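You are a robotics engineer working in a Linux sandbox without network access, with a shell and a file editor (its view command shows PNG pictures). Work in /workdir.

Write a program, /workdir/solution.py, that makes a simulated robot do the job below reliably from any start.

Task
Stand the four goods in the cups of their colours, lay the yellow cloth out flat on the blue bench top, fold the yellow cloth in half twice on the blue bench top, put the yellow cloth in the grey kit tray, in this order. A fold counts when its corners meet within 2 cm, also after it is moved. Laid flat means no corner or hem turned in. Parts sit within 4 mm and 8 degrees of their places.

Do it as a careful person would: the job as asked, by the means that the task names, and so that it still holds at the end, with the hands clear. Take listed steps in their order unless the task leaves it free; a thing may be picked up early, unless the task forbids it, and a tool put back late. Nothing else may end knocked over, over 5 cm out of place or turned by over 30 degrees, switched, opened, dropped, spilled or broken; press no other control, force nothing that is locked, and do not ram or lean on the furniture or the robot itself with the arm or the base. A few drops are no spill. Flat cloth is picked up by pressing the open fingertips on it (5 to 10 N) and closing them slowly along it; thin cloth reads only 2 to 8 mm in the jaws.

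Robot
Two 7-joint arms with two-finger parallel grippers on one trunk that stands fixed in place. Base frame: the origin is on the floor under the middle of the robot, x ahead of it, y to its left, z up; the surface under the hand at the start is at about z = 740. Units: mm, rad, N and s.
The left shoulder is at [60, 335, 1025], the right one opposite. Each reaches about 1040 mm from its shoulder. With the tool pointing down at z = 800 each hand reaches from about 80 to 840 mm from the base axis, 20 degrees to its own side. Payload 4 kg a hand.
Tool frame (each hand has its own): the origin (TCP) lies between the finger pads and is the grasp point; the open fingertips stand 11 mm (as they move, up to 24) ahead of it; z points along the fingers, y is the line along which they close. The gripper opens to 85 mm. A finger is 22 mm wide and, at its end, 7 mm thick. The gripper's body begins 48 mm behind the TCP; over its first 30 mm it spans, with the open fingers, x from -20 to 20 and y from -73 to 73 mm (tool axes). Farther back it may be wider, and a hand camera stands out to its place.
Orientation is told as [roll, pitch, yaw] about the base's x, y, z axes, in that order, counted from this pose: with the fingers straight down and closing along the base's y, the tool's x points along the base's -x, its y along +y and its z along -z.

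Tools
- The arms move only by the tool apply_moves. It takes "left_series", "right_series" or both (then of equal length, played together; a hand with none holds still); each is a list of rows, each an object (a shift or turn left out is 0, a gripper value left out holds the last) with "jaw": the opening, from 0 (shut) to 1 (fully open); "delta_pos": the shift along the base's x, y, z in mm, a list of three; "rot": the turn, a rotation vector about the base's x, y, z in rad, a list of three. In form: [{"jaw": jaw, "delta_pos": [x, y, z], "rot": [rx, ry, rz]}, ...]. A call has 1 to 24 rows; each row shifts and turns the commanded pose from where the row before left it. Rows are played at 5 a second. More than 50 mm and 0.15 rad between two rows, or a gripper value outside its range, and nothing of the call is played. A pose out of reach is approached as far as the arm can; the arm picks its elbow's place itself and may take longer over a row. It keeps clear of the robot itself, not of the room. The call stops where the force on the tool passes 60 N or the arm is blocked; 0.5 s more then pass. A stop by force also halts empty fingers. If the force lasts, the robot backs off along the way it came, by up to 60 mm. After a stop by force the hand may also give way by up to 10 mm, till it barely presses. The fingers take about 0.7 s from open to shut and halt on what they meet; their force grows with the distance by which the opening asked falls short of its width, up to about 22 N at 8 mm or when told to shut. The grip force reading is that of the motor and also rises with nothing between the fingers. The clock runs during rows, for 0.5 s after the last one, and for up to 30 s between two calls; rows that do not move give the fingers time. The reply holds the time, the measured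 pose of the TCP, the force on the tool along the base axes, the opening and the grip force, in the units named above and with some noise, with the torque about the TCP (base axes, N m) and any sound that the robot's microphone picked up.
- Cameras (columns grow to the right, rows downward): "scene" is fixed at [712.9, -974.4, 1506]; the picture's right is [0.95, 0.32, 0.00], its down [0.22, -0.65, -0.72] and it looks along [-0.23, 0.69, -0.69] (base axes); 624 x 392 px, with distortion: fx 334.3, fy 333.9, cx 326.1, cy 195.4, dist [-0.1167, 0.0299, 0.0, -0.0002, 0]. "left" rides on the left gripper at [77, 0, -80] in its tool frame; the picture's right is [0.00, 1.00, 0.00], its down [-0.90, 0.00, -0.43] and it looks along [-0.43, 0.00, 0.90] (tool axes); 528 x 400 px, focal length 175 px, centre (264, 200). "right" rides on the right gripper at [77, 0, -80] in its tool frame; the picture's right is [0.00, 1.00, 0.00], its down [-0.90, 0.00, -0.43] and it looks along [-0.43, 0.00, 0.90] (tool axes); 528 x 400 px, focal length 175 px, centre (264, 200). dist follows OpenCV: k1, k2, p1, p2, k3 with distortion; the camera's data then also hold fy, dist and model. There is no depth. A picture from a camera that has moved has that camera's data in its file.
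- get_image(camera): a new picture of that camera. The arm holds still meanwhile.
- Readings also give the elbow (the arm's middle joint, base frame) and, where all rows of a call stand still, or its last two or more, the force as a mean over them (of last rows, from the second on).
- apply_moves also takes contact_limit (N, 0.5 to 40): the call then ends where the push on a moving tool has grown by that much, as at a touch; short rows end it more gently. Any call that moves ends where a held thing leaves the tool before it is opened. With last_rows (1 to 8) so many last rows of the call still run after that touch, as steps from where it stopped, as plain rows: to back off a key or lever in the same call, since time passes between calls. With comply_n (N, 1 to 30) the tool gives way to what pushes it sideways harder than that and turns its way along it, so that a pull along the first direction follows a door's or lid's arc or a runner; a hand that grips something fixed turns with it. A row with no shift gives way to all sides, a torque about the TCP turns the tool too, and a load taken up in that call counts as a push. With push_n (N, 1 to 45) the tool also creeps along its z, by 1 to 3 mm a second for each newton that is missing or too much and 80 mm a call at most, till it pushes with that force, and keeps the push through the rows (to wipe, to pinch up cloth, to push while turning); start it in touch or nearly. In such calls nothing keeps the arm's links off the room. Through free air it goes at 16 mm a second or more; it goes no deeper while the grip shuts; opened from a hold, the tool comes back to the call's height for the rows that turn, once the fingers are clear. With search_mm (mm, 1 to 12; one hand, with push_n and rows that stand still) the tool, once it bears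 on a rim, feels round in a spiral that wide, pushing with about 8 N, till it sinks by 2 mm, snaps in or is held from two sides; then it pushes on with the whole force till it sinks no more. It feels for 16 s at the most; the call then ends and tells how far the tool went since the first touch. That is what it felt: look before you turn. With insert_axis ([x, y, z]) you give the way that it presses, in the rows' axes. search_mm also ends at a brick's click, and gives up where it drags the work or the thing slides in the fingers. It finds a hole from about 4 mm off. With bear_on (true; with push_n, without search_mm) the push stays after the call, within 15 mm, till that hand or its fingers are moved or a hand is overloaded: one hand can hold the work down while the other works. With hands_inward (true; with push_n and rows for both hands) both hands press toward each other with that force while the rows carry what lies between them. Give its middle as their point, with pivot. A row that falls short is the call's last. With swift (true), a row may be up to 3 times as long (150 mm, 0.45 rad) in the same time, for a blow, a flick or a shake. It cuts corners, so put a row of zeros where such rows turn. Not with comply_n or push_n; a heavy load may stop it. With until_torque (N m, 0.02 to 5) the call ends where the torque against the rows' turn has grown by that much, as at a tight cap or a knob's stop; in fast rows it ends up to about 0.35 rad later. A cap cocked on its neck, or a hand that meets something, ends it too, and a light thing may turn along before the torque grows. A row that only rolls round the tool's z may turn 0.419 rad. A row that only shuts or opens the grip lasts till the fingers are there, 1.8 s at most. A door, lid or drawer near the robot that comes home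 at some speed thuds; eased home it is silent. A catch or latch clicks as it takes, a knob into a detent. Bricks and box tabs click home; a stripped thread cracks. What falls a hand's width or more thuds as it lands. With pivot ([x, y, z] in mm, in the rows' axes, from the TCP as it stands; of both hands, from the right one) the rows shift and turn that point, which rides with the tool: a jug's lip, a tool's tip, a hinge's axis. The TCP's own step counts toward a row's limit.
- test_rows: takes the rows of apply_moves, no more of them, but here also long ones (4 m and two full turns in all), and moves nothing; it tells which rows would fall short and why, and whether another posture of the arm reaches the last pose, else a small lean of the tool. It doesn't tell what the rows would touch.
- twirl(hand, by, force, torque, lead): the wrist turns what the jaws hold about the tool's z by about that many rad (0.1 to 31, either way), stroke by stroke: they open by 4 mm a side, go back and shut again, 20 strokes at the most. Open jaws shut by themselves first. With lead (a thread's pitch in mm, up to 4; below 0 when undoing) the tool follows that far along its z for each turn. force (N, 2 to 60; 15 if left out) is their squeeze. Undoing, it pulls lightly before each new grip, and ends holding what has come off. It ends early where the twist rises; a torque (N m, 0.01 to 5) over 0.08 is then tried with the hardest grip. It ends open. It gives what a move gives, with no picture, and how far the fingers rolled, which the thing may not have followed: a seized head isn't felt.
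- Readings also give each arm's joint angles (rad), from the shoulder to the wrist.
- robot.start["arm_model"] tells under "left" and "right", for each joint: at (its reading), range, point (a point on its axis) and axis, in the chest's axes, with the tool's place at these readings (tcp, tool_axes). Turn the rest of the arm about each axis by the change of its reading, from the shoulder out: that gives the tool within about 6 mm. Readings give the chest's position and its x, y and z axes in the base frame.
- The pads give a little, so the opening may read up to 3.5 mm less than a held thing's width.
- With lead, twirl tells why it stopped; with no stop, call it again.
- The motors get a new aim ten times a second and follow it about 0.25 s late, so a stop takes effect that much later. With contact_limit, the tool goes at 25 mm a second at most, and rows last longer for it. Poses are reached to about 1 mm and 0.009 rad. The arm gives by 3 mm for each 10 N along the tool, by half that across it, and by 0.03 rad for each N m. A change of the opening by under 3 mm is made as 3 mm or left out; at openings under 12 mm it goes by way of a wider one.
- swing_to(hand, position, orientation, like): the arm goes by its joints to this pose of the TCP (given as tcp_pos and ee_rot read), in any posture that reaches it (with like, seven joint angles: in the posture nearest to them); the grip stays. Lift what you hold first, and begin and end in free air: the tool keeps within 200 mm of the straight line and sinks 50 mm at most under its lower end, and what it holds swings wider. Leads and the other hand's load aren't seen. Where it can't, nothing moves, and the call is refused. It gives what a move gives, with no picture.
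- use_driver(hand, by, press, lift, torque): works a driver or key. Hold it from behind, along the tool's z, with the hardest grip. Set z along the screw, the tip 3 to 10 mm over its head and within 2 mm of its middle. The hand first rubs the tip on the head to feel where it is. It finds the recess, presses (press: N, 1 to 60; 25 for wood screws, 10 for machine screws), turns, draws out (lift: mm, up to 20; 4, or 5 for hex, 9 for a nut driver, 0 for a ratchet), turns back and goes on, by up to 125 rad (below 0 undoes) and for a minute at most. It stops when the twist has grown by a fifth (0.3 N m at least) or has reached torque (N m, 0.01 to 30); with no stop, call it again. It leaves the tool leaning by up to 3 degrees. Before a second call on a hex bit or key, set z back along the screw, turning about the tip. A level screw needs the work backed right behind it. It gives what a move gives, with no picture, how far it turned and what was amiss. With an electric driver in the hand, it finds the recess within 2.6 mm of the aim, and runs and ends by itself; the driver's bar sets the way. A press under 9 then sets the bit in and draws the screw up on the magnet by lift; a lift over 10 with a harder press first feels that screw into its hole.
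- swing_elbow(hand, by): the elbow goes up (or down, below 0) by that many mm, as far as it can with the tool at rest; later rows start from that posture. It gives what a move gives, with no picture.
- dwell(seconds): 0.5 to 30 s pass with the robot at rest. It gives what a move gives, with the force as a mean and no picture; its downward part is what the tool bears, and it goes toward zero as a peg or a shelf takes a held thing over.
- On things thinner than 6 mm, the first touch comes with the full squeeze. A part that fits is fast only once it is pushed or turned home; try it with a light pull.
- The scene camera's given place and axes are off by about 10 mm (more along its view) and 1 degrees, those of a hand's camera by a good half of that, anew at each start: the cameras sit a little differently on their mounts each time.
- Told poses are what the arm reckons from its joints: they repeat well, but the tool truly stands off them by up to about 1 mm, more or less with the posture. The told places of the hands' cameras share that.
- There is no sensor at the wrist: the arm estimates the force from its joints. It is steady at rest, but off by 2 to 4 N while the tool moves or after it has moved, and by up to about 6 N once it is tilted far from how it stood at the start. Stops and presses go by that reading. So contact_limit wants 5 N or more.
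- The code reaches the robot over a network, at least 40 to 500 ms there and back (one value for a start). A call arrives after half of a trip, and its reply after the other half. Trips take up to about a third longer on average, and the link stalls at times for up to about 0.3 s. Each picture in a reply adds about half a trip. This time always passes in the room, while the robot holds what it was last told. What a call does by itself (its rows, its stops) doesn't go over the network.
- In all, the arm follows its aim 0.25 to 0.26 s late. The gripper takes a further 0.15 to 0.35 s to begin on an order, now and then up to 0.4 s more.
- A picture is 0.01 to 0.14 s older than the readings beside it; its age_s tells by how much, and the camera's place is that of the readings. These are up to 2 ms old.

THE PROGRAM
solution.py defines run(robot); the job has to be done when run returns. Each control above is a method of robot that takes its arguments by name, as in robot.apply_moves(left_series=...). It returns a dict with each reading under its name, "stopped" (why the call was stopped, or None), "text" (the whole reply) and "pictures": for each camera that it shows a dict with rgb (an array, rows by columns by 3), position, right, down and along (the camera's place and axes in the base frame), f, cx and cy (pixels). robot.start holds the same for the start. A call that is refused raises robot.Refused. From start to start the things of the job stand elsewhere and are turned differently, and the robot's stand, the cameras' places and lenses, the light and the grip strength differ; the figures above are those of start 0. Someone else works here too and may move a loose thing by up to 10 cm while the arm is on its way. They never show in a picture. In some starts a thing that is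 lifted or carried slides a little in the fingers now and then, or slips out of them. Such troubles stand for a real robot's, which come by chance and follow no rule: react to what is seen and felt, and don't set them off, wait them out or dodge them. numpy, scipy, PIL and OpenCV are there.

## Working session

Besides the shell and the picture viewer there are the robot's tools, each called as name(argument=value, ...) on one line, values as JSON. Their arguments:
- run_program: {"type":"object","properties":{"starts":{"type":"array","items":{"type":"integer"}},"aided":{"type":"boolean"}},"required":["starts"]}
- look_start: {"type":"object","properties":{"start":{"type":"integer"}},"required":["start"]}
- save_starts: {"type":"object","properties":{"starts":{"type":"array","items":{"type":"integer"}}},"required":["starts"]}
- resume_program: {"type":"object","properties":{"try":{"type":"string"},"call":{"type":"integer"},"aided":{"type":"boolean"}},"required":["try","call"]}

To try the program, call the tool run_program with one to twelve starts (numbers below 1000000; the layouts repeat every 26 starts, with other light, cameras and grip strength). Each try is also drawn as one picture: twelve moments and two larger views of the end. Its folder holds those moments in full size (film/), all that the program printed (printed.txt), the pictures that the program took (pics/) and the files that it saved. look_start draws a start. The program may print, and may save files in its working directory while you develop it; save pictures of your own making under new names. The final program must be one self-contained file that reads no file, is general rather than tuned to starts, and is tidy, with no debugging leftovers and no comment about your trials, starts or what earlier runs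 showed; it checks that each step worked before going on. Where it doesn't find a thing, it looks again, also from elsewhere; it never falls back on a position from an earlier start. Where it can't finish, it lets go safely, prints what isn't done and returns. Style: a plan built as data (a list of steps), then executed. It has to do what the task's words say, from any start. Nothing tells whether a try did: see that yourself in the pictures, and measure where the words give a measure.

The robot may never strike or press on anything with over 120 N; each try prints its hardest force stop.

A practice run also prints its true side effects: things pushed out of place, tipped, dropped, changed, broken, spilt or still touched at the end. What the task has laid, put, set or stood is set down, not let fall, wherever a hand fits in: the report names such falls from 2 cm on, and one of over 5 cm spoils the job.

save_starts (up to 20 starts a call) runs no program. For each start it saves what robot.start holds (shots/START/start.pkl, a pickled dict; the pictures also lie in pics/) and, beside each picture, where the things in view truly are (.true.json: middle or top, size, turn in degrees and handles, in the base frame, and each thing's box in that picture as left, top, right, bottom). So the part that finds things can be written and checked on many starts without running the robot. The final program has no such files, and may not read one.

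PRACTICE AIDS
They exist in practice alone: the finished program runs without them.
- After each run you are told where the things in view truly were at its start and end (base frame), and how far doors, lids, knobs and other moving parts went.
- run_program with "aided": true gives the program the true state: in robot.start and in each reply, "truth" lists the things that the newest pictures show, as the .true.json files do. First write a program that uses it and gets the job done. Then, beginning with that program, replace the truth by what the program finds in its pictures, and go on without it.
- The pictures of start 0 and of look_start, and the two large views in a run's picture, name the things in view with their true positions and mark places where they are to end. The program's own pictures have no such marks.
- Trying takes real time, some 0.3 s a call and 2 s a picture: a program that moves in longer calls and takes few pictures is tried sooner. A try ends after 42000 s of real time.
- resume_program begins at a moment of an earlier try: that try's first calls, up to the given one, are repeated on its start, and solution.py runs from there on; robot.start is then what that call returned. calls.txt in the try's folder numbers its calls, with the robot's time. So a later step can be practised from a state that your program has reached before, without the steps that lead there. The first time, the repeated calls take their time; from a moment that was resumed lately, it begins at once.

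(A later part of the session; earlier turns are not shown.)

```bash
cd /workdir && cat src/10_head.py src/20_arms.py src/72_cloth_hands.py
```

```text
"""Stand four goods in their cups, spread a cloth, fold it twice and lay it in the tray.

Lengths are in mm and angles in rad, in the robot's base frame unless said otherwise.
The job is the list PLAN at the end of this file; run() works through it.
"""
import contextlib
import itertools
from collections import namedtuple
from functools import cached_property

import cv2
import numpy as np
from scipy.ndimage import gaussian_filter1d, map_coordinates, minimum_filter1d
from scipy.optimize import least_squares
from scipy.spatial.transform import Rotation

HANDS = ("left", "right")
SIDE = {"left": 1.0, "right": -1.0}
UP = np.array([0.0, 0.0, 1.0])
BENCH_Z = 740.0


class Trouble(Exception):
    """A step cannot go on as planned."""


class Spoilt(Trouble):
    """The cloth has lost its shape and has to be spread anew."""


def note(*words):
    """Tell how the job is going."""
    print(*words)


def norm(v):
    return float(np.linalg.norm(v))


def unit(v):
    v = np.asarray(v, float)
    return v / max(norm(v), 1e-9)


def wrap(angle):
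    return (angle + np.pi) % (2 * np.pi) - np.pi


def heading(v):
    return float(np.arctan2(v[1], v[0]))


def along(angle):
    return np.array([np.cos(angle), np.sin(angle)])


def across(v):
    """A level vector turned a quarter turn to the left."""
    return np.array([-v[1], v[0]])


def turned(v, angle):
    """Level vectors (one or many) turned to the left."""
    return np.asarray(v, float) @ np.array([along(angle), across(along(angle))])


def at(xy, z):
    """Level coordinates (one point or many) raised to a height."""
    xy = np.asarray(xy, float)[..., :2]
    return np.concatenate([xy, np.broadcast_to(np.asarray(z, float)[..., None], xy.shape[:-1] + (1,))], -1)


def turn(rotvec):
    return Rotation.from_rotvec(rotvec).as_matrix()
# ---------------------------------------------------------------- arms

FINGERS_DOWN = np.diag([-1.0, 1.0, -1.0])
JAW_MAX = 85.0
UPPER_ARM, FOREARM, WRIST_TO_TCP = 421.0, 314.0, 309.5
SHOULDER = {hand: np.array([60.0, 335.0 * SIDE[hand], 1025.0]) for hand in HANDS}

Pose = namedtuple("Pose", "pos rot jaw", defaults=(None, None, None))
Posture = namedtuple("Posture", "elbow wrist span bend roll")


def fingertip(opening):
    """How far the fingertips stand ahead of the TCP; they swing forward as they shut."""
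    return np.sqrt(57.5 ** 2 - (opening / 2 - 5.5) ** 2) - 33.0


def tool(yaw, pitch=0.0, lean=(0.0, 0.0)):
    """Tool axes: pitched about the closing line, turned by yaw, then leant so that the fingers
    point toward the level vector lean, by its length."""
    return turn([lean[1], -lean[0], 0.0]) @ turn(UP * yaw) @ turn([0.0, pitch, 0.0]) @ FINGERS_DOWN


def yaw_of(rot):
    return heading(rot[:, 1]) - np.pi / 2


def posture(hand, pos, rot):
    """Roughly how the arm stands at a pose, with the elbow up."""
    wrist = pos - WRIST_TO_TCP * rot[:, 2] - SHOULDER[hand]
    span = min(norm(wrist), UPPER_ARM + FOREARM - 1.0)
    out = unit(wrist)
    ahead = (span ** 2 + UPPER_ARM ** 2 - FOREARM ** 2) / (2 * span)
    elbow = ahead * out + np.sqrt(max(UPPER_ARM ** 2 - ahead ** 2, 0.0)) * unit(UP - out * out[2])
    forearm = unit(span * out - elbow)
    hinge = unit(np.cross(forearm, rot[:, 2]))
    roll = np.arctan2(-SIDE[hand] * hinge @ rot[:, 0], -hinge @ rot[:, 1])
    bend = np.arccos(np.clip(forearm @ rot[:, 2], -1, 1))
    return Posture(SHOULDER[hand] + elbow, SHOULDER[hand] + wrist, norm(wrist), float(bend), float(roll))


def ease(hand, pos, rot):
    """How far a pose lies inside the arm's comfortable range, in mm (below 0: outside it)."""
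    _, _, span, bend, roll = posture(hand, pos, rot)
    return min(722.0 - span, span - 275.0, 200 * (1.92 - bend), 200 * (bend - 0.3), 200 * (2.95 - abs(roll)))


def roll_room(hand, poses):
    """Like ease, for the wrist's roll on the way through several poses."""
    return 200 * (2.95 - np.abs(np.unwrap([posture(hand, pose.pos, pose.rot).roll for pose in poses])).max())


def arm_gap(poses):
    """Roughly the least distance between the two arms."""
    balls = []
    for hand, pose in poses.items():
        elbow, wrist = posture(hand, pose.pos, pose.rot)[:2]
        middles = np.r_[np.linspace(pose.pos - 60 * pose.rot[:, 2], wrist, 7), np.linspace(wrist, elbow, 8),
                        pose.pos + np.array([[75.0, 0, -87], [62, 0, -150]]) @ pose.rot.T]
        balls.append((middles, np.r_[60, 60, 60, 62, 66, 70, 70, [60] * 8, 36, 45]))
    (a, radii_a), (b, radii_b) = balls
    return float((np.linalg.norm(a[:, None] - b, axis=2) - radii_a[:, None] - radii_b).min())


def drawn_in(hand, pose):
    """The pose moved level toward the shoulder as far as the arm's length requires."""
    wrist = pose.pos - WRIST_TO_TCP * pose.rot[:, 2] - SHOULDER[hand]
    excess = norm(wrist[:2]) - np.sqrt(max(728.0 ** 2 - wrist[2] ** 2, 0.0))
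    return pose._replace(pos=pose.pos - max(excess, 0.0) * unit(at(wrist, 0.0)))


class Chain:
    """One arm's joints. It follows a path with the least joint motion, so its elbow wanders."""

    def __init__(self, model, chest):
        self.at, self.ranges, self.points, self.axes, self.tcp = (np.array(model[key], float)
                                                                  for key in ("at", "range", "point", "axis", "tcp"))
        self.chest = np.array(chest, float)

    def frames(self, joints):
        """A point on each joint's axis, these axes, and the TCP."""
        rot, shift, points, axes = np.eye(3), self.chest, [], []
        for point, axis, own in zip(self.points, self.axes, turn(self.axes * (joints - self.at)[:, None])):
            points.append(rot @ point + shift)
            axes.append(rot @ axis)
            rot = rot @ own
            shift = points[-1] - rot @ point
        return np.array(points), np.array(axes), rot @ self.tcp + shift

    def after(self, joints, row):
        """The joints after a row."""
        for _ in range(3):
            points, axes, tcp = self.frames(joints)
            jacobian = np.c_[np.cross(axes, tcp - points) / 1000, axes]
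            twist = np.r_[np.divide(row["delta_pos"], 1000), row["rot"]] / 3
            joints = joints + jacobian @ np.linalg.solve(jacobian.T @ jacobian + 1e-5 * np.eye(6), twist)
        return joints

    def strays(self, joints, wall):
        """Whether the elbow should be brought back to its highest place: near the side wall, a joint's end or a straight wrist,
        or when it has swung far, the hand is in free air and the upper arm would not then stand upright."""
        points, _, tcp = self.frames(joints)
        elbow, out = points[3] - points[1], unit(points[5] - points[1])
        aside = elbow - (elbow @ out) * out
        top = unit(UP - out * out[2])
        highest, swivel = elbow - aside + norm(aside) * top, np.arccos(np.clip(unit(aside) @ top, -1, 1))
        if points[3][1] > wall - 85 and elbow[1] > highest[1] + 20:
            return True
        if (np.abs(self.ranges - joints[:, None]).min() < 0.1 or joints[5] < 0.35) and swivel > 0.15:
            return True
        return swivel > 0.35 and norm(aside) > 90 and tcp[2] > BENCH_Z + 85 and highest[:2] @ unit(out[:2]) > 110


class Arms:
    """Moves the hands along straight legs between absolute poses and keeps the latest readings."""

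    def __init__(self, robot):
        self.robot = robot
        self.state = robot.start
        self.chains = {hand: Chain(self.state["arm_model"][hand], self.state["chest position"]) for hand in HANDS}
        self.side_wall, self.cramped = np.inf, set()

    def pos(self, hand):
        return np.array(self.state[hand + "_tcp_pos"], float)

    def rot(self, hand):
        return Rotation.from_euler("xyz", self.state[hand + "_ee_rot"]).as_matrix() @ FINGERS_DOWN

    def opening(self, hand):
        return float(self.state[hand + "_gripper_width"])

    def tip(self, hand):
        return self.pos(hand) + self.rot(hand)[:, 2] * fingertip(self.opening(hand))

    def force(self, hand):
        return np.array(self.state.get(hand + "_mean force", self.state[hand + "_contact_force"]), float)

    def call(self, control, **arguments):
        try:
            self.state = getattr(self.robot, control)(**arguments)
        except self.robot.Refused as refusal:
            raise Trouble(f"{control} was refused: {refusal}") from refusal
        return self.state

    @staticmethod
    def _turns(hand, start, goal, joint):
        """Split a change of orientation into a roll about the tool's axis, taken the way round that
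        the last joint allows from its present angle, and a tilt."""
        tilt = np.cross(start.rot[:, 2], goal.rot[:, 2])
        tilt = unit(tilt) * np.arctan2(norm(tilt), start.rot[:, 2] @ goal.rot[:, 2])
        rest = start.rot.T @ turn(-tilt) @ goal.rot
        roll = np.arctan2(rest[1, 0], rest[0, 0])
        if abs(roll) > 0.7:
            change = posture(hand, goal.pos, goal.rot).roll - joint
            roll += 2 * np.pi * np.round((SIDE[hand] * change - roll) / (2 * np.pi))
        return roll, tilt

    def trace(self, legs):
        """The poses, row by row, of legs given as dicts: hand -> Pose, 'step' (mm a row), 'rows' (at least)."""
        hands = [hand for hand in HANDS if any(hand in leg for leg in legs)]
        path = {hand: [Pose(self.pos(hand), self.rot(hand))] for hand in hands}
        joints = {hand: self.state[hand + "_joint angles"][6] for hand in hands}
        for leg in legs:
            count, changes = leg.get("rows", 1), {}
            for hand in hands:
                start, goal = path[hand][-1], leg.get(hand, Pose())
                goal = Pose(start.pos if goal.pos is None else np.asarray(goal.pos, float),
                            start.rot if goal.rot is None else goal.rot, goal.jaw)
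                roll, tilt = self._turns(hand, start, goal, joints[hand])
                changes[hand] = start, goal, roll, tilt
                count = max(count, int(np.ceil(norm(goal.pos - start.pos) / leg.get("step", 48.0))),
                            int(np.ceil(np.hypot(roll, norm(tilt)) / 0.145)))
            for count in itertools.count(count):
                rows = {hand: [drawn_in(hand, Pose(start.pos + share * (goal.pos - start.pos),
                                                   turn(share * tilt) @ start.rot @ turn(UP * share * roll), goal.jaw))
                               for share in np.arange(1, count + 1) / count]
                        for hand, (start, goal, roll, tilt) in changes.items()}
                if all(norm(a.pos - b.pos) < 49.5 for h in hands for a, b in zip(path[h][-1:] + rows[h], rows[h])):
                    break
            for hand in hands:
                path[hand] += rows[hand]
                joints[hand] = np.unwrap([joints[hand]] + [posture(hand, pose.pos, pose.rot).roll for pose in rows[hand]])[-1]
        return path

    def _steady_rows(self, hand, rows, least):
        """How many of the rows, and at least so many, can be played before the elbow strays."""
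        joints = np.array(self.state[hand + "_joint angles"], float)
        for count, row in enumerate(rows):
            if count >= least and self.chains[hand].strays(joints, self.side_wall):
                return count
            joints = self.chains[hand].after(joints, row)
        return len(rows)

    def move(self, *legs, **options):
        """Play the legs, and raise the elbows on the way where they stray. Returns why the robot stopped
        or fell short, or None."""
        series = {}
        for hand, poses in self.trace(legs).items():
            rows = series[hand] = []
            for before, after in zip(poses, poses[1:]):
                rows.append({"delta_pos": (after.pos - before.pos).tolist(),
                             "rot": Rotation.from_matrix(after.rot @ before.rot.T).as_rotvec().tolist()})
                if after.jaw is not None:
                    rows[-1]["jaw"] = float(np.clip(after.jaw / JAW_MAX, 0.0, 1.0))
        least = dict.fromkeys(series, 24 if options else 1)
        while total := len(next(iter(series.values()))):
            size = int(np.ceil(total / np.ceil(total / 24)))
            steady = {hand: self._steady_rows(hand, rows[:size], least[hand]) for hand, rows in series.items()}
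            count = min(steady.values())
            reply = self.call("apply_moves", **{hand + "_series": rows[:count] for hand, rows in series.items()}, **options)
            short = [key for key in reply if "out of reach" in key]
            self.cramped |= {hand for hand in series if any(hand in key for key in short) or reply[hand + "_joint angles"][5] < 0
                             or "blocked" in (reply["stopped"] or "")}
            if reply["stopped"] or short:
                return reply["stopped"] or short[0]
            for hand in series:
                if steady[hand] < min(size, count + 3):
                    if self.call("swing_elbow", hand=hand, by=200.0)["stopped"]:
                        return self.state["stopped"]
                    least[hand] = 2 if norm(np.subtract(self.state[hand + "_elbow"], reply[hand + "_elbow"])) > 10 else 8
                series[hand] = series[hand][count:]
        return None
# ---------------------------------------------------------------- handling the cloth

# The fingers close across the yaw, from the opening, while the hand shifts by the level vector draw.
# The hand leans away from the other one by the splay.
Grip = namedtuple("Grip", "xy yaw opening draw splay", defaults=(np.zeros(2), 0.0))
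# A place on the hands' way: the middle between them, their height, the heading from the right hand to the left one,
# and how many mm a row they go there.
Stop = namedtuple("Stop", "middle height heading step", defaults=(25,))


class Lay(namedtuple("Lay", "stops direction over_edge")):
    """The way on which hanging cloth is laid down, the direction in which it is pulled at the end,
    and whether it is drawn over the bench's edge."""

    @property
    def end(self):
        return self.stops[-1].middle

    @property
    def heading(self):
        return self.stops[-1].heading


STAND_FRONT = 160.0    # the robot's own stand reaches this far ahead
PUSH = 7.0             # newtons with which the fingertips press on the cloth

PARKED = {"left": Pose(np.array([470.0, 360.0, 950.0]), tool(np.pi), JAW_MAX),
          "right": Pose(np.array([460.0, -450.0, 950.0]), tool(-2.6), JAW_MAX)}
RETREATS = {"left": [(0, 0, 0), (-170, 10, 50), (130, 10, 200)], "right": [(0, 0, 0), (-100, -260, 30)]}


def reaching(hand, tip, yaw, jaw=0.0, splay=np.zeros(2), level=False, closest=279.0):
    """The pose with the fingertips at tip, leant from or toward the shoulder as far as the arm requires;
    if level, only in the way that keeps both fingertips at one height."""
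    outward = unit((tip - SHOULDER[hand])[:2]) if posture(hand, tip, FINGERS_DOWN).span > 450 else along(np.pi)
    if level:
        outward = along(yaw) * np.copysign(1.0, along(yaw) @ outward)
    poses = []
    for lean in np.arange(0.0, 0.6 if level else 1.2, 0.04):
        rot = tool(yaw, 0.0, splay + lean * outward)
        pose = Pose(tip - rot[:, 2] * fingertip(jaw), rot, jaw)
        arm = posture(hand, pose.pos, rot)
        slack = min(714 - arm.span, arm.span - closest, 200 * (1.88 - arm.bend), 200 * (arm.bend - 0.33))
        if slack > 0:
            return pose
        poses.append((slack - 20 * lean, pose))
    return max(poses, key=lambda option: option[0])[1]


def slant(pose):
    return float(np.arccos(np.clip(-pose.rot[2, 2], -1, 1)))


def overhead(xy, distance):
    """A pose from which the left hand's camera sees what lies round xy, clear of its own fingers."""
    outward = xy - SHOULDER["left"][:2]
    xy = xy + max(380 - norm(outward), 0) * unit(outward)
    for lean in np.arange(0.0, 0.7, 0.05):
        rot = tool(np.pi, 0.0, lean * unit(outward))
        pose = Pose(at(xy, BENCH_Z) - rot @ np.array([77 - 0.1 * distance, 0, distance - 80]), rot, JAW_MAX)
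        if ease("left", pose.pos, rot) > 0:
            break
    return pose


def look_at_cloth(job, label="seen"):
    """Find the whole outline of the cloth, first where it is expected and then along the bench."""
    job.unwind()
    bench, xy, outline = job.bench, job.cloth_place, None
    places = [np.array([(bench.near + bench.far) / 2 - 60, bench.left - y]) for y in (300, 550, 750)]
    for distance in (420, 460, 500, 500, 500, 500):
        xy = np.clip(xy, [300, -200], [720, bench.left - 200])
        job.shift(with_parked({"left": overhead(xy, distance)}))
        outline, whole = trace_cloth(job.look("left"))
        if whole or not outline and not places:
            break
        xy = outline.middle if outline else places.pop(0)
    if not outline:
        raise Trouble("the cloth was not found")
    job.cloth, job.cloth_place = outline, outline.middle
    debug_tell(job, label, job.cloth)


def cloth_room(job, points):
    """How far points lie inside the part of the bench where the hands can work on the cloth."""
    cups = np.array([job.tray.cup(colour) for colour in CUPS])
    to_cups = np.linalg.norm(points[..., None, :] - cups, axis=-1).min(-1)
    return np.min([(job.bench.margins(points) - [20, 60, 12, 130]).min(-1), job.tray.distance(points) - 40, to_cups - 95], 0)


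def clearance(job, poses):
    """How far the hands in these poses stay from the tray, the goods and the walls, less a margin."""
    points = job.obstacles()
    return min(min(hand_gap(pose, points[np.linalg.norm(points - pose.pos, axis=1) < 220]), job.wall_gap(pose) - 10) - 8
               for pose in poses)


def plan_landings(job, angles, span, width, length, travels, signs=(1, -1), wish=None):
    """Lays with these headings that have room on the bench, those that are easiest to reach first. They pull the
    cloth along while lowering it, at first so gently that the bench draws its lower edge back. The function wish
    adds costs for the places where they might end."""
    bench = job.bench
    ends = np.stack(np.meshgrid(np.arange(max(bench.near, 255), bench.far, 10.0), np.arange(-200, 420, 10.0)), -1).reshape(-1, 2)
    border = np.array([(a, b) for a in np.linspace(0, 1, 6) for b in np.linspace(-0.5, 0.5, 5) if a in (0, 1) or abs(b) == 0.5])
    options = []
    for angle, sign, travel in itertools.product(angles, signs, travels):
        line, direction = along(angle), sign * across(along(angle))
        # The cloth's lower edge first touches the bench some way after the start.
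        swept = ends[:, None] + (15 - border[:, :1] * (0.9 * travel + 15)) * direction + border[:, 1:] * width * line
        cost = 4 * np.maximum(-cloth_room(job, swept).min(1), 0) + 0.6 * (max(travels) - travel) + 100 * abs(angle - angles[0])
        for hand, (back, most) in itertools.product(HANDS, ((0, 690), (0.8 * travel, 760), (travel, 820))):
            tips = ends - back * direction + SIDE[hand] * span / 2 * line
            distance = np.linalg.norm(tips - SHOULDER[hand][:2], axis=1)
            cost += (0.5 * np.maximum(distance - most, 0) + 0.03 * distance) * (1 if span else 0.3)
            cost += 0.5 * np.maximum(400 - distance, 0) + 2 * np.maximum(260 - tips[:, 0], 0)
            cost += 4 * np.maximum(138 - bench.margins(tips)[:, 1], 0)
        if wish:
            cost += wish(ends, direction)
        knee = 0.7 * length
        bend = min(1.15 * knee, 0.62 * travel)
        way = [(travel, length + 15, 40), (bend, knee, 25), ((bend + 25) / 2, knee / 2 + 14, 25), (25, 25, 25), (0, 11, 15)]
        stops = [Stop(ends[cost.argmin()] - back * direction, height, angle, step) for back, height, step in way]
        options.append((cost.min(), Lay(stops, direction, False)))
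    return [lay for _, lay in sorted(options, key=lambda option: option[0])]


def plan_drags(job, width, length, margins):
    """Lays that lower the cloth in front of the bench and draw it up over the edge, which keeps it taut all the way,
    until it lies a margin inside."""
    near, lays = job.bench.near, []
    drop = near - min(50.0, (near - STAND_FRONT) / 2)
    swept = np.array([(x, y) for x in np.linspace(near + 20, near + length + 30, 10) for y in (-width / 2, width / 2)])
    lanes = [y for y in np.arange(0.0, 400, 10) if cloth_room(job, swept + [0, y]).min() > -10]
    for y, margin in itertools.product(lanes[:7:6], margins):
        end = near + length + margin
        way = [(drop, length + 15, 40), (drop, length - 50, 25), (near - 5, 30, 30), (end - 15, 16, 20), (end, 11, 20)]
        lays.append(Lay([Stop(np.array([x, y]), height, np.pi / 2, step) for x, height, step in way], along(0.0), True))
    return lays


class Hold:
    """Grips for one hand or both, and the poses in which the hands carry the cloth by them."""

    def __init__(self, grips):
        self.grips, self.slack = grips, 0.0
        tips = {hand: grip.xy + grip.draw for hand, grip in grips.items()}
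        line = tips["left"] - tips["right"] if len(grips) == 2 else np.zeros(2)
        self.middle, self.span = np.mean(list(tips.values()), 0), norm(line)
        self.heading = np.pi / 2 + wrap(heading(line) - np.pi / 2)

    def poses(self, stop, wider=0.0):
        reach = (self.span + self.slack + wider) / 2 * along(stop.heading)
        return {hand: reaching(hand, at(stop.middle + SIDE[hand] * reach, BENCH_Z + stop.height),
                               grip.yaw + stop.heading - self.heading, 0.0,
                               -SIDE[hand] * grip.splay * along(stop.heading), level=stop.height < 28)
                for hand, grip in self.grips.items()}

    def leg(self, stop, wider=0.0):
        return {**self.poses(stop, wider), "step": stop.step}

    def open_poses(self, height):
        return {hand: reaching(hand, at(grip.xy, BENCH_Z + height), grip.yaw, grip.opening,
                               -SIDE[hand] * grip.splay * along(self.heading), level=True)
                for hand, grip in self.grips.items()}

    def comfort(self, job, lay):
        """How well the arms can take these grips and make the lay with them; below 0 they cannot."""
        first, taken = lay.stops[0], self.open_poses(5)
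        aloft = [self.poses(Stop((self.middle + first.middle) / 2, 150, (self.heading + first.heading) / 2)),
                 self.poses(first._replace(height=200))]
        low = [self.poses(stop) for stop in lay.stops if stop.height <= 30]
        comforts = [ease(hand, pose.pos, pose.rot) for poses in [taken] + low for hand, pose in poses.items()]
        comforts += [3 * clearance(job, poses.values()) for poses in (taken, aloft[1], low[0], low[-1])]
        comforts += [roll_room(hand, [poses[hand] for poses in [taken] + aloft + low]) for hand in self.grips]
        if len(self.grips) == 2:
            others = [hovering(taken), self.poses(Stop(self.middle, 60, self.heading))]
            comforts += [2 * arm_gap(poses) for poses in [taken, low[0], low[-1]] + aloft + others]
        return min(comforts) + 0.02 * np.minimum(comforts, 150).mean()


def best_hold(job, grips, lays_for):
    """Share two grips out to the hands, or give one to the left, and turn each hand the way that suits it best.
    Returns the hold, the first of its lays that the arms can make, and their comfort."""
    options = []
    for order in itertools.permutations(grips):
        hold = Hold(dict(zip(HANDS, order)))
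        if abs(hold.heading - np.pi / 2) > 1.9:
            continue
        flipped = [Hold({hand: grip._replace(yaw=grip.yaw + flip) for hand, grip, flip in zip(HANDS, order, flips)})
                  for flips in itertools.product((0, np.pi), repeat=len(grips))]
        for lay in lays_for(hold)[:8]:
            options.append(max(((each, lay, each.comfort(job, lay)) for each in flipped), key=lambda option: option[2]))
            if options[-1][2] > 0:
                break
    return max(options, key=lambda option: (option[2] > 0 and option[1].over_edge, option[2]))


def holding(job):
    return [hand for hand in HANDS if 0.7 < job.arms.opening(hand) < 18]


def hovering(poses):
    """The poses raised over the goods, with the hands a little farther apart."""
    return {hand: pose._replace(pos=pose.pos + [0, 30 * SIDE[hand] * (len(poses) - 1), 145]) for hand, pose in poses.items()}


def with_parked(poses, *later):
    """These poses, and for a hand that has none a place out of the other's way, also at its later poses."""
    def gap(parked):
        return min(70.0, *(arm_gap({**parked, **each}) for low in (poses, *later) for each in (low, hovering(low))))

    places = [{hand: PARKED[hand]._replace(pos=PARKED[hand].pos + retreat)}
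              for hand in HANDS if hand not in poses for retreat in RETREATS[hand]]
    return {**max(places, key=gap, default={}), **poses}


def lower_hands(job, poses):
    job.go({hand: pose._replace(pos=pose.pos + 40 * UP) for hand, pose in poses.items()},
           {**{hand: pose._replace(pos=pose.pos + 11 * np.sin(slant(pose)) * UP) for hand, pose in poses.items()}, "step": 15})


def approach(job, poses, *later):
    """Bring the hands from above to just over these poses, and park a hand that has none."""
    job.shift({**with_parked(poses, *later), **hovering(poses)})
    lower_hands(job, poses)


def pinch(job, hold):
    approach(job, hold.open_poses(5 + (TRAY_FLOOR_Z - BENCH_Z) * (job.tray.distance(hold.middle) < 0)))
    return gather(job, hold.grips, PUSH)


def gather(job, grips, push):
    """Press the open fingertips on the cloth and close them along it. Returns whether all grips took;
    if not, the hands let go."""
    arms = job.arms
    rows = int(np.ceil(max(grip.opening for grip in grips.values()) / 13))
    if arms.move(*({hand: Pose(arms.pos(hand) + share * at(grip.draw, 0.0), None, (1 - share) * grip.opening)
                    for hand, grip in grips.items()} for share in np.minimum(np.arange(rows + 3) / rows, 1)), push_n=push):
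        arms.move({**{hand: Pose(jaw=0.0) for hand in grips}, "rows": 4}, push_n=push)
    debug("pinched", [arms.opening(hand) for hand in grips], [round(arms.tip(hand)[2]) for hand in grips])
    if set(holding(job)) >= set(grips):
        return True
    open_hands(job, {hand: -at(grip.draw, 0.0)[:2] for hand, grip in grips.items()}, 50.0)
    return False


def hang_and_lay(job, hold, lay):
    """Lift the cloth until it hangs free, and lay it down."""
    first = lay.stops[0]
    legs = [hold.leg(Stop(hold.middle, 27, hold.heading), -hold.slack)]
    for share in np.linspace(0, 1, 5)[1:]:
        stop = Stop(hold.middle + share ** 2 * (first.middle - hold.middle), 50 + (first.height - 50) * min(1.5 * share, 1),
                    hold.heading + share * (first.heading - hold.heading), first.step)
        legs.append(hold.leg(stop, (share - 1) * hold.slack))
    job.overhang = lay.over_edge
    for part in (legs + [{"rows": 4}], map(hold.leg, lay.stops[1:])):
        job.go(*part)
        if set(holding(job)) != set(hold.grips):
            raise Trouble("the cloth slipped out of the fingers")
    job.overhang = False


def open_hands(job, shifts, opening):
    """Open the fingers while the hands shift by their level vectors, and lift them off."""
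    here = {hand: job.arms.pos(hand) for hand in shifts}
    legs = [{hand: Pose(here[hand] + share * at(shift, 0.0), None, share * opening) for hand, shift in shifts.items()}
            for share in (1 / 3, 2 / 3, 1, 1)]
    job.go(*legs)
    job.draw_back({**{hand: Pose(here[hand] + at(1.3 * shift, 70.0)) for hand, shift in shifts.items()}, "step": 24})


def free_hands(job):
    """Set down whatever cloth the hands still hold, where the bench is clear, and open them."""
    hands = holding(job)
    empty = [hand for hand in HANDS if hand not in hands]
    if empty:
        job.arms.move({hand: Pose(jaw=45.0) for hand in empty}, {}, {hand: job.rise(hand)[hand] for hand in empty})
    if hands:
        job.arms.move({"left": Pose(), **{hand: PARKED[hand] for hand in empty}})
        hold = Hold({hand: Grip(job.arms.tip(hand)[:2], yaw_of(job.arms.rot(hand)), 0.0, splay=0.15) for hand in hands})
        height = max(job.arms.tip(hands[0])[2] - BENCH_Z, 250.0 * job.overhang)
        if height > 70:
            lay = plan_landings(job, [np.pi / 2], 200, 300, height, [300], [1])[0]
            job.arms.move(*(hold.leg(stop._replace(heading=hold.heading)) for stop in [Stop(hold.middle, height, 0.0)] + lay.stops))
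        open_hands(job, {hand: np.zeros(2) for hand in hands}, 45.0)
    job.overhang = False
    job.unwind()
```

```bash
cd /workdir && cat src/90_plan.py && cat exp/g2.py exp/dbg.py dev/vk.sh dev/rr.sh dev/build.sh
```

```text
# ---------------------------------------------------------------- the plan

def stand_clear(job):
    """Check that the goods still stand in their cups, and take the hands away."""
    check_cups(job)
    if len(job.seated) < len(GOODS):
        stand_goods(job)
    job.shift(PARKED)


def leave_cloth(job):
    free_hands(job)
    look_at_cloth(job)


# After trouble in a step, the hands let go by its release and it is tried again; if the cloth is spoilt,
# the plan goes on so many steps back.
Step = namedtuple("Step", "title action release back tries")

PLAN = [
    Step("find the bench and the tray", get_bearings, Job.unwind, back=0, tries=2),
    Step("stand the four goods in their cups", stand_goods, free_carrier, back=0, tries=3),
    Step("lay the cloth out flat", spread_cloth, free_hands, back=0, tries=2),
    Step("fold the cloth in half", fold_once, leave_cloth, back=1, tries=7),
    Step("fold the cloth in half again", fold_again, leave_cloth, back=2, tries=6),
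    Step("put the cloth in the tray", stow_cloth, leave_cloth, back=3, tries=5),
    Step("check the tray and stand clear", stand_clear, free_carrier, back=0, tries=2),
]


def run(robot):
    job, index, failures = Job(robot), 0, [0] * len(PLAN)
    while index < len(PLAN):
        step = PLAN[index]
        try:
            step.action(job)
            note(f"Done: {step.title}.")
            index += 1
        except Trouble as trouble:
            note(f"Could not {step.title}: {trouble}.")
            with contextlib.suppress(Trouble):
                step.release(job)
            failures[index] += 1
            if failures[index] == step.tries:
                with contextlib.suppress(Trouble):
                    job.shift(PARKED)
                note("Not done: " + "; ".join(step.title for step in PLAN[index:]) + ".")
                return
            index -= step.back if isinstance(trouble, Spoilt) else 0
VAR.update(V)
_EXTRA = dict(cloth_place=np.array(V['place']), missed_folds=0, crease=np.array(V['crease']), load=None, upset=set(), overhang=False)
def experiment(job):
    look_at_cloth(job); job.crease = job.cloth.side_point(job.cloth.side_toward(-job.crease))[1]
    if V['fold']: fold_again(job)
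    stow_cloth(job)
PLAN[:] = [Step('exp', experiment, free_hands, 0, 1)]
# ======== dev helpers for the cloth stage
import os
_LIMIT = 1600
VAR = dict(slide=6.0, bitel=36.0, gap=9.0, tiltl=0.0, inset=20.0, flopz=0.0, closest=256.0, leftz=7.0, rest=-15.0, pushes=(9.0, 14.0, 18.0), bite=23.0, slack=1.0, splay=0.8, flop=45.0, pics=True)
def truth(job):
    for e in _LOG[::-1]:
        for t in e[1].get('truth') or []:
            if 'own_corners' in t: return t
def debug_tell(job, label, outline=None):
    t = truth(job)
    if not t: note(label, 'call', len(_LOG) - 1); return
    c = np.array(t['own_corners'])
    d = [norm(c[k] - c[(k + 1) % 4]) for k in range(4)] + [norm(c[0] - c[2]), norm(c[1] - c[3])]
    note(label, 'call', len(_LOG) - 1, c.astype(int).tolist(), np.round(d).astype(int).tolist(), 'open', t['lies_open'], 'top', t['top_z'], 'err %.0f/%.0f' % (max(d), max(norm((a - b)[:2]) for a in c for b in c)))
def debug_look(job, hands, label):
    t = truth(job); a = job.arms
    if t:
        c = np.array(t['own_corners']); c = c[np.argsort(c[:, 2])]
        note('res', label, 'call', len(_LOG), 'rel', (c - a.tip('right')).round().astype(int).tolist(), 'jaws', a.opening('right'), a.opening('left'), 'tip', a.tip('right').round(), 'F', a.force('right').round())
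    if VAR['pics']:
        for h in hands.split(): job.look(h)
def debug_corner(job, k, gap):
    note('corner', len(_LOG) - 1, k, gap)
def debug_hold(hold, lay, kind='fold'):
    note('hold', len(_LOG) - 1, {h: [*np.round(g.xy, 1).tolist(), round(float(g.yaw), 2), g.opening] for h, g in hold.grips.items()}, 'span', hold.span, 'lay', lay.end, lay.direction, round(norm(lay.end - lay.stops[0].middle)), kind, 'slack', hold.slack, 'drag' if lay.over_edge else 'land')
def debug_stroke(poses, push=0):
    note('stroke', [[(p.pos + p.rot[:, 2] * fingertip(0.0))[:2].round().astype(int).tolist() for p in path] for path in poses.values()], 'comfort', 0, [round(slant(p[0]), 2) for p in poses.values()])
def soft_goods(job):
    try: stand_goods(job)
    except Trouble as t: note('goods failed', t); free_carrier(job)
PLAN[1] = PLAN[1]._replace(action=soft_goods)
#!/bin/bash
cd /workdir; echo "V = {**dict(place=[380.0, 230.0], crease=[0.26, 0.96]), **dict($1)}" > exp/var.py; dev/build.sh exp/dbg.py exp/state.py exp/var.py ${2:-exp/k1.py}
#!/bin/bash
# summary + pictures of a resumed fold run: rr.sh NNN [cols] [scale]
cd /workdir; d=$(ls -d runs/$1_start*); grep -E "^##|pinched|  fed|size\?|block|stopped in.*force" $d/dbg.txt | grep -v "state of" | cut -c1-190
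n=$(grep -E "^## (res|folded|stowed)" $d/dbg.txt | sed -E 's/.*call ([0-9]+).*/\1/' | tr '\n' ' ')
python3 dev/show.py ${2:-4} ${3:-0.7} $(basename $d) $n
#!/bin/bash
# usage: build.sh [extra files inserted before the hook]
cd /workdir; (for f in src/*.py "$@" dev/hook.py; do cat $f; echo; echo; done) > solution.py; python3 -m py_compile solution.py
```

```bash
cd /workdir && for s in 118 123; do echo == $s; grep -E "^##|Done|Could" runs/079_start$s/dbg.txt | tail -22 | cut -c1-200; done; cat dev/mkstate.py | head -40; cat exp/state.py | cut -c1-300 | head -30
```

```text
== 118
## hold 592 {'left': [639.6, 210.1, -1.53, 58.0], 'right': [651.6, -81.2, 4.75, 58.0]} span 291.56 lay [523.93  10.  ] [1. 0.] 208 fold slack 0.00 drag
## folded call 602 [[405, -148, 741], [400, 166, 741], [401, 170, 746], [401, -141, 748]] [314, 6, 311, 11, 318, 307] open 0.49 top 761.00 err 318/318
## Done: fold the cloth in half.
## turned call 611 [[677, -47, 741], [370, 18, 741], [366, 19, 745], [669, -50, 749]] [314, 6, 311, 12, 318, 307] open 0.49 top 761.00 err 318/318
## turned call 618 [[651, -43, 741], [357, 22, 727], [343, 21, 742], [644, -46, 749]] [301, 21, 308, 11, 315, 296] open 0.49 top 761.00 err 315/315
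## res taken call 626 rel [[299, -79, -2], [15, -7, 5], [292, -82, 6], [-6, -24, 19]] jaws 2.40 2.00 tip [350.  40. 743.] F [-0.  4.  5.]
## res down call 634 rel [[-1, -13, -11], [-7, -16, -6], [-16, 1, 7], [-10, -20, 19]] jaws 2.00 2.00 tip [652. -26. 752.] F [-1.  1.  3.]
## res down call 638 rel [[-1, -13, -11], [-7, -16, -6], [-16, 1, 7], [-10, -20, 19]] jaws 2.00 36.00 tip [652. -26. 752.] F [-1.  0.  3.]
## folded call 648 [[651, -39, 741], [639, -28, 762], [646, -52, 759], [646, -42, 748]] [27, 25, 15, 9, 23, 21] open 0.25 top 769.00 err 27/25
## Done: fold the cloth in half again.
## turned call 657 [[373, -12, 741], [385, 5, 761], [360, -7, 755], [372, -5, 747]] [29, 28, 15, 9, 20, 22] open 0.25 top 766.00 err 29/28
## turned call 664 [[356, -5, 738], [367, 12, 761], [341, 0, 754], [354, 2, 746]] [31, 29, 15, 11, 22, 22] open 0.26 top 766.00 err 31/29
## res taken call 675 rel [[12, -24, 12], [11, -18, 15], [14, -6, 20], [0, -25, 20]] jaws 1.60 85.20 tip [350.  18. 743.] F [-2.  2.  5.]
## res hanging call 678 rel [[-133, 156, -255], [-10, 103, -253], [84, 21, -248], [9, -11, 30]] jaws 1.60 85.20 tip [ 620. -190.  998.] F [0. 1. 2.]
## res down call 681 rel [[52, 314, -12], [211, 169, 5], [135, 232, 11], [9, -16, 28]] jaws 1.60 85.20 tip [ 447. -343.  755.] F [0. 0. 1.]
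## stowed call 687 [[499, -29, 743], [659, -174, 760], [467, -367, 769], [575, -113, 762]] [217, 272, 276, 115, 341, 104] open 0.40 top 793.00 err 341/340
## Could not put the cloth in the tray: the cloth is not all in the tray.
## seen call 690 [[499, -29, 743], [659, -174, 760], [467, -367, 769], [575, -113, 762]] [217, 272, 276, 115, 341, 104] open 0.40 top 793.00 err 341/340
## seen call 692 [[499, -29, 743], [659, -174, 760], [467, -367, 769], [575, -113, 762]] [217, 272, 276, 115, 341, 104] open 0.40 top 793.00 err 341/340
## hold 692 {'left': [470.3, -353.7, 1.35, 48.0]} span 0.00 lay [495.43 300.  ] [-0.  1.] 490 tip slack 0.00 land
## seen call 702 [[531, -36, 742], [366, 126, 741], [454, 366, 747], [491, 93, 743]] [231, 256, 276, 135, 409, 129] open 0.50 top 774.00 err 409/409
## hold 702 {'left': [474.7, 349.3, -1.27, 48.0], 'right': [577.1, 16.6, 2.51, 36.0]} span 348.13 lay [735.43  60.  ] [ 1. -0.] 340 length slack 0.00 land
== 123
## seen call 597 [[709, -131, 752], [770, 119, 741], [749, -141, 750], [549, -189, 741]] [258, 261, 206, 171, 41, 379] open 0.42 top 775.00 err 379/379
## hold 597 {'left': [566.1, -165.9, 0.98, 40.0]} span 0.00 lay [546.26 250.  ] [-0.  1.] 490 tip slack 0.00 land
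## seen call 607 [[532, 21, 748], [615, -96, 750], [466, 23, 747], [542, 229, 767]] [143, 191, 220, 209, 66, 334] open 0.47 top 787.00 err 334/333
## hold 607 {'left': [619.6, -73.2, 1.63, 40.0]} span 0.00 lay [546.26 250.  ] [-0.  1.] 490 tip slack 0.00 land
## seen call 617 [[583, 9, 757], [568, 265, 756], [568, 1, 746], [472, -108, 741]] [256, 264, 145, 162, 20, 385] open 0.50 top 774.00 err 385/385
## hold 617 {'left': [548.1, 253.5, -2.11, 48.0], 'right': [435.6, -43.4, 3.88, 36.0]} span 317.51 lay [456.26   0.  ] [-1.  0.] 400 length slack 0.00 land
## seen call 628 [[679, 53, 743], [457, 189, 764], [597, -54, 746], [513, -203, 741]] [261, 281, 171, 305, 135, 397] open 0.57 top 769.00 err 397/396
## hold 628 {'left': [655.6, 38.5, 2.56, 40.0], 'right': [516.4, -174.5, 2.56, 40.0]} span 214.44 lay [746.26   0.  ] [ 1. -0.] 340 edge slack 2.56 land
## seen call 637 [[755, 116, 741], [446, 137, 747], [450, -166, 745], [757, -122, 741]] [310, 303, 310, 238, 415, 405] open 0.92 top 765.00 err 415/415
## stroke [[[461, 130], [464, 175], [468, 220]], [[739, 108], [743, 153], [747, 198]]] comfort 0 [0.0, 0.52]
## seen call 644 [[762, 213, 741], [452, 226, 741], [456, -82, 745], [768, -74, 741]] [310, 308, 312, 287, 425, 436] open 0.96 top 754.00 err 436/436
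## stroke [[[755, -56], [757, -101], [758, -146]], [[474, -68], [476, -113], [478, -158]]] comfort 0 [0.44, 0.0]
## seen call 656 [[774, 147, 741], [461, 146, 741], [461, -162, 745], [772, -163, 741]] [313, 308, 311, 310, 440, 438] open 0.97 top 748.00 err 440/440
## corner 658 0 0.38
## corner 660 1 2.13
## corner 662 2 1.40
## corner 664 3 5.24
## stroke [[[467, 145], [450, 161]]] comfort 0 [0.0]
## seen call 671 [[761, 156, 741], [447, 159, 741], [452, -152, 745], [764, -148, 741]] [314, 311, 312, 304, 436, 441] open 0.97 top 751.00 err 441/441
## corner 673 0 4.42
## Done: lay the cloth out flat.
## hold 673 {'left': [601.5, 150.4, -1.55, 38.0], 'right': [607.0, -137.9, 1.59, 38.0]} span 288.38 lay [584.76   0.  ] [1. 0.] 218 fold slack 0.00 drag
# usage: mkstate.py RUN... -> exp/state.py (job state for resume_program; chosen by matching the wrist camera's lens)
import sys; sys.path.insert(0,'/workdir/dev'); from lib import *
S=[]
for run in sys.argv[1:]:
    L,cams,V,b,t=loadc(run)
    v=[v for v in V if v.hand=='right'][-1] if any(v.hand=='right' for v in V) else None
    tr=[thing(v.truth,'kit tray') for v in V if thing(v.truth,'kit tray')]
    if tr: t=Tray(tr[-1]['centre'][0],tr[-1]['centre'][1],np.radians(tr[-1]['yaw']+90))
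    S.append(dict(run=run,cams={h:{k:np.asarray(x).tolist() for k,x in vars(c).items()} for h,c in cams.items()},bench=list(map(float,b)),tray=list(map(float,t))))
open('/workdir/exp/state.py','w').write(f'_STATES = {S!r}\n'+'''
def _resume(self, robot):
    self.robot, self.arms, self.views = robot, Arms(robot), []
    if 'left_tcp_pos' not in robot.start: self.arms.call('dwell', seconds=0.5)
    def gap(s):
        return sum(norm(Camera(pics[h], self.arms.pos(h)).mount - s['cams'][h]['mount']) for h in pics)
    pics = {h: robot.get_image(camera=h)['pictures'][h] for h in HANDS} if len(_STATES) > 1 else {}
    s = min(_STATES, key=gap); note('state of', s['run'], [round(gap(s), 2) for s in _STATES])
    self.cameras = {}
    for h in HANDS:
        self.cameras[h] = Camera.__new__(Camera); vars(self.cameras[h]).update({k: np.array(x, np.float32 if k == 'gain' else float) for k, x in s['cams'][h].items()})
    self.bench, self.tray = Bench(*s['bench']), Tray(*s['tray'])
    self.goods, self.seated, self.lost, self.heap = {}, set(GOODS), set(), np.zeros((0, 3))
    set_tray(self, self.tray)
    for k, x in globals().get('_EXTRA', {}).items(): setattr(self, k, x)
Job.__init__ = _resume
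''')
_STATES = [{'run': '079_start127', 'cams': {'left': {'mount': [0.5451999999999887, -35.90158, -105.06048], 'fix': [-1.0064377442814976, -2.6308268743380325, 1.8424270716580522, -0.004156680626166729, -0.0063337147992694725, -0.0017996120266412692, -0.00045961159051142916], 'gain': [1.060240983963012

def _resume(self, robot):
    self.robot, self.arms, self.views = robot, Arms(robot), []
    if 'left_tcp_pos' not in robot.start: self.arms.call('dwell', seconds=0.5)
    def gap(s):
        return sum(norm(Camera(pics[h], self.arms.pos(h)).mount - s['cams'][h]['mount']) for h in pics)
    pics = {h: robot.get_image(camera=h)['pictures'][h] for h in HANDS} if len(_STATES) > 1 else {}
    s = min(_STATES, key=gap); note('state of', s['run'], [round(gap(s), 2) for s in _STATES])
    self.cameras = {}
    for h in HANDS:
        self.cameras[h] = Camera.__new__(Camera); vars(self.cameras[h]).update({k: np.array(x, np.float32 if k == 'gain' else float) for k, x in s['cams'][h].items()})
    self.bench, self.tray = Bench(*s['bench']), Tray(*s['tray'])
    self.goods, self.seated, self.lost, self.heap = {}, set(GOODS), set(), np.zeros((0, 3))
    set_tray(self, self.tray)
    for k, x in globals().get('_EXTRA', {}).items(): setattr(self, k, x)
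Job.__init__ = _resume
```

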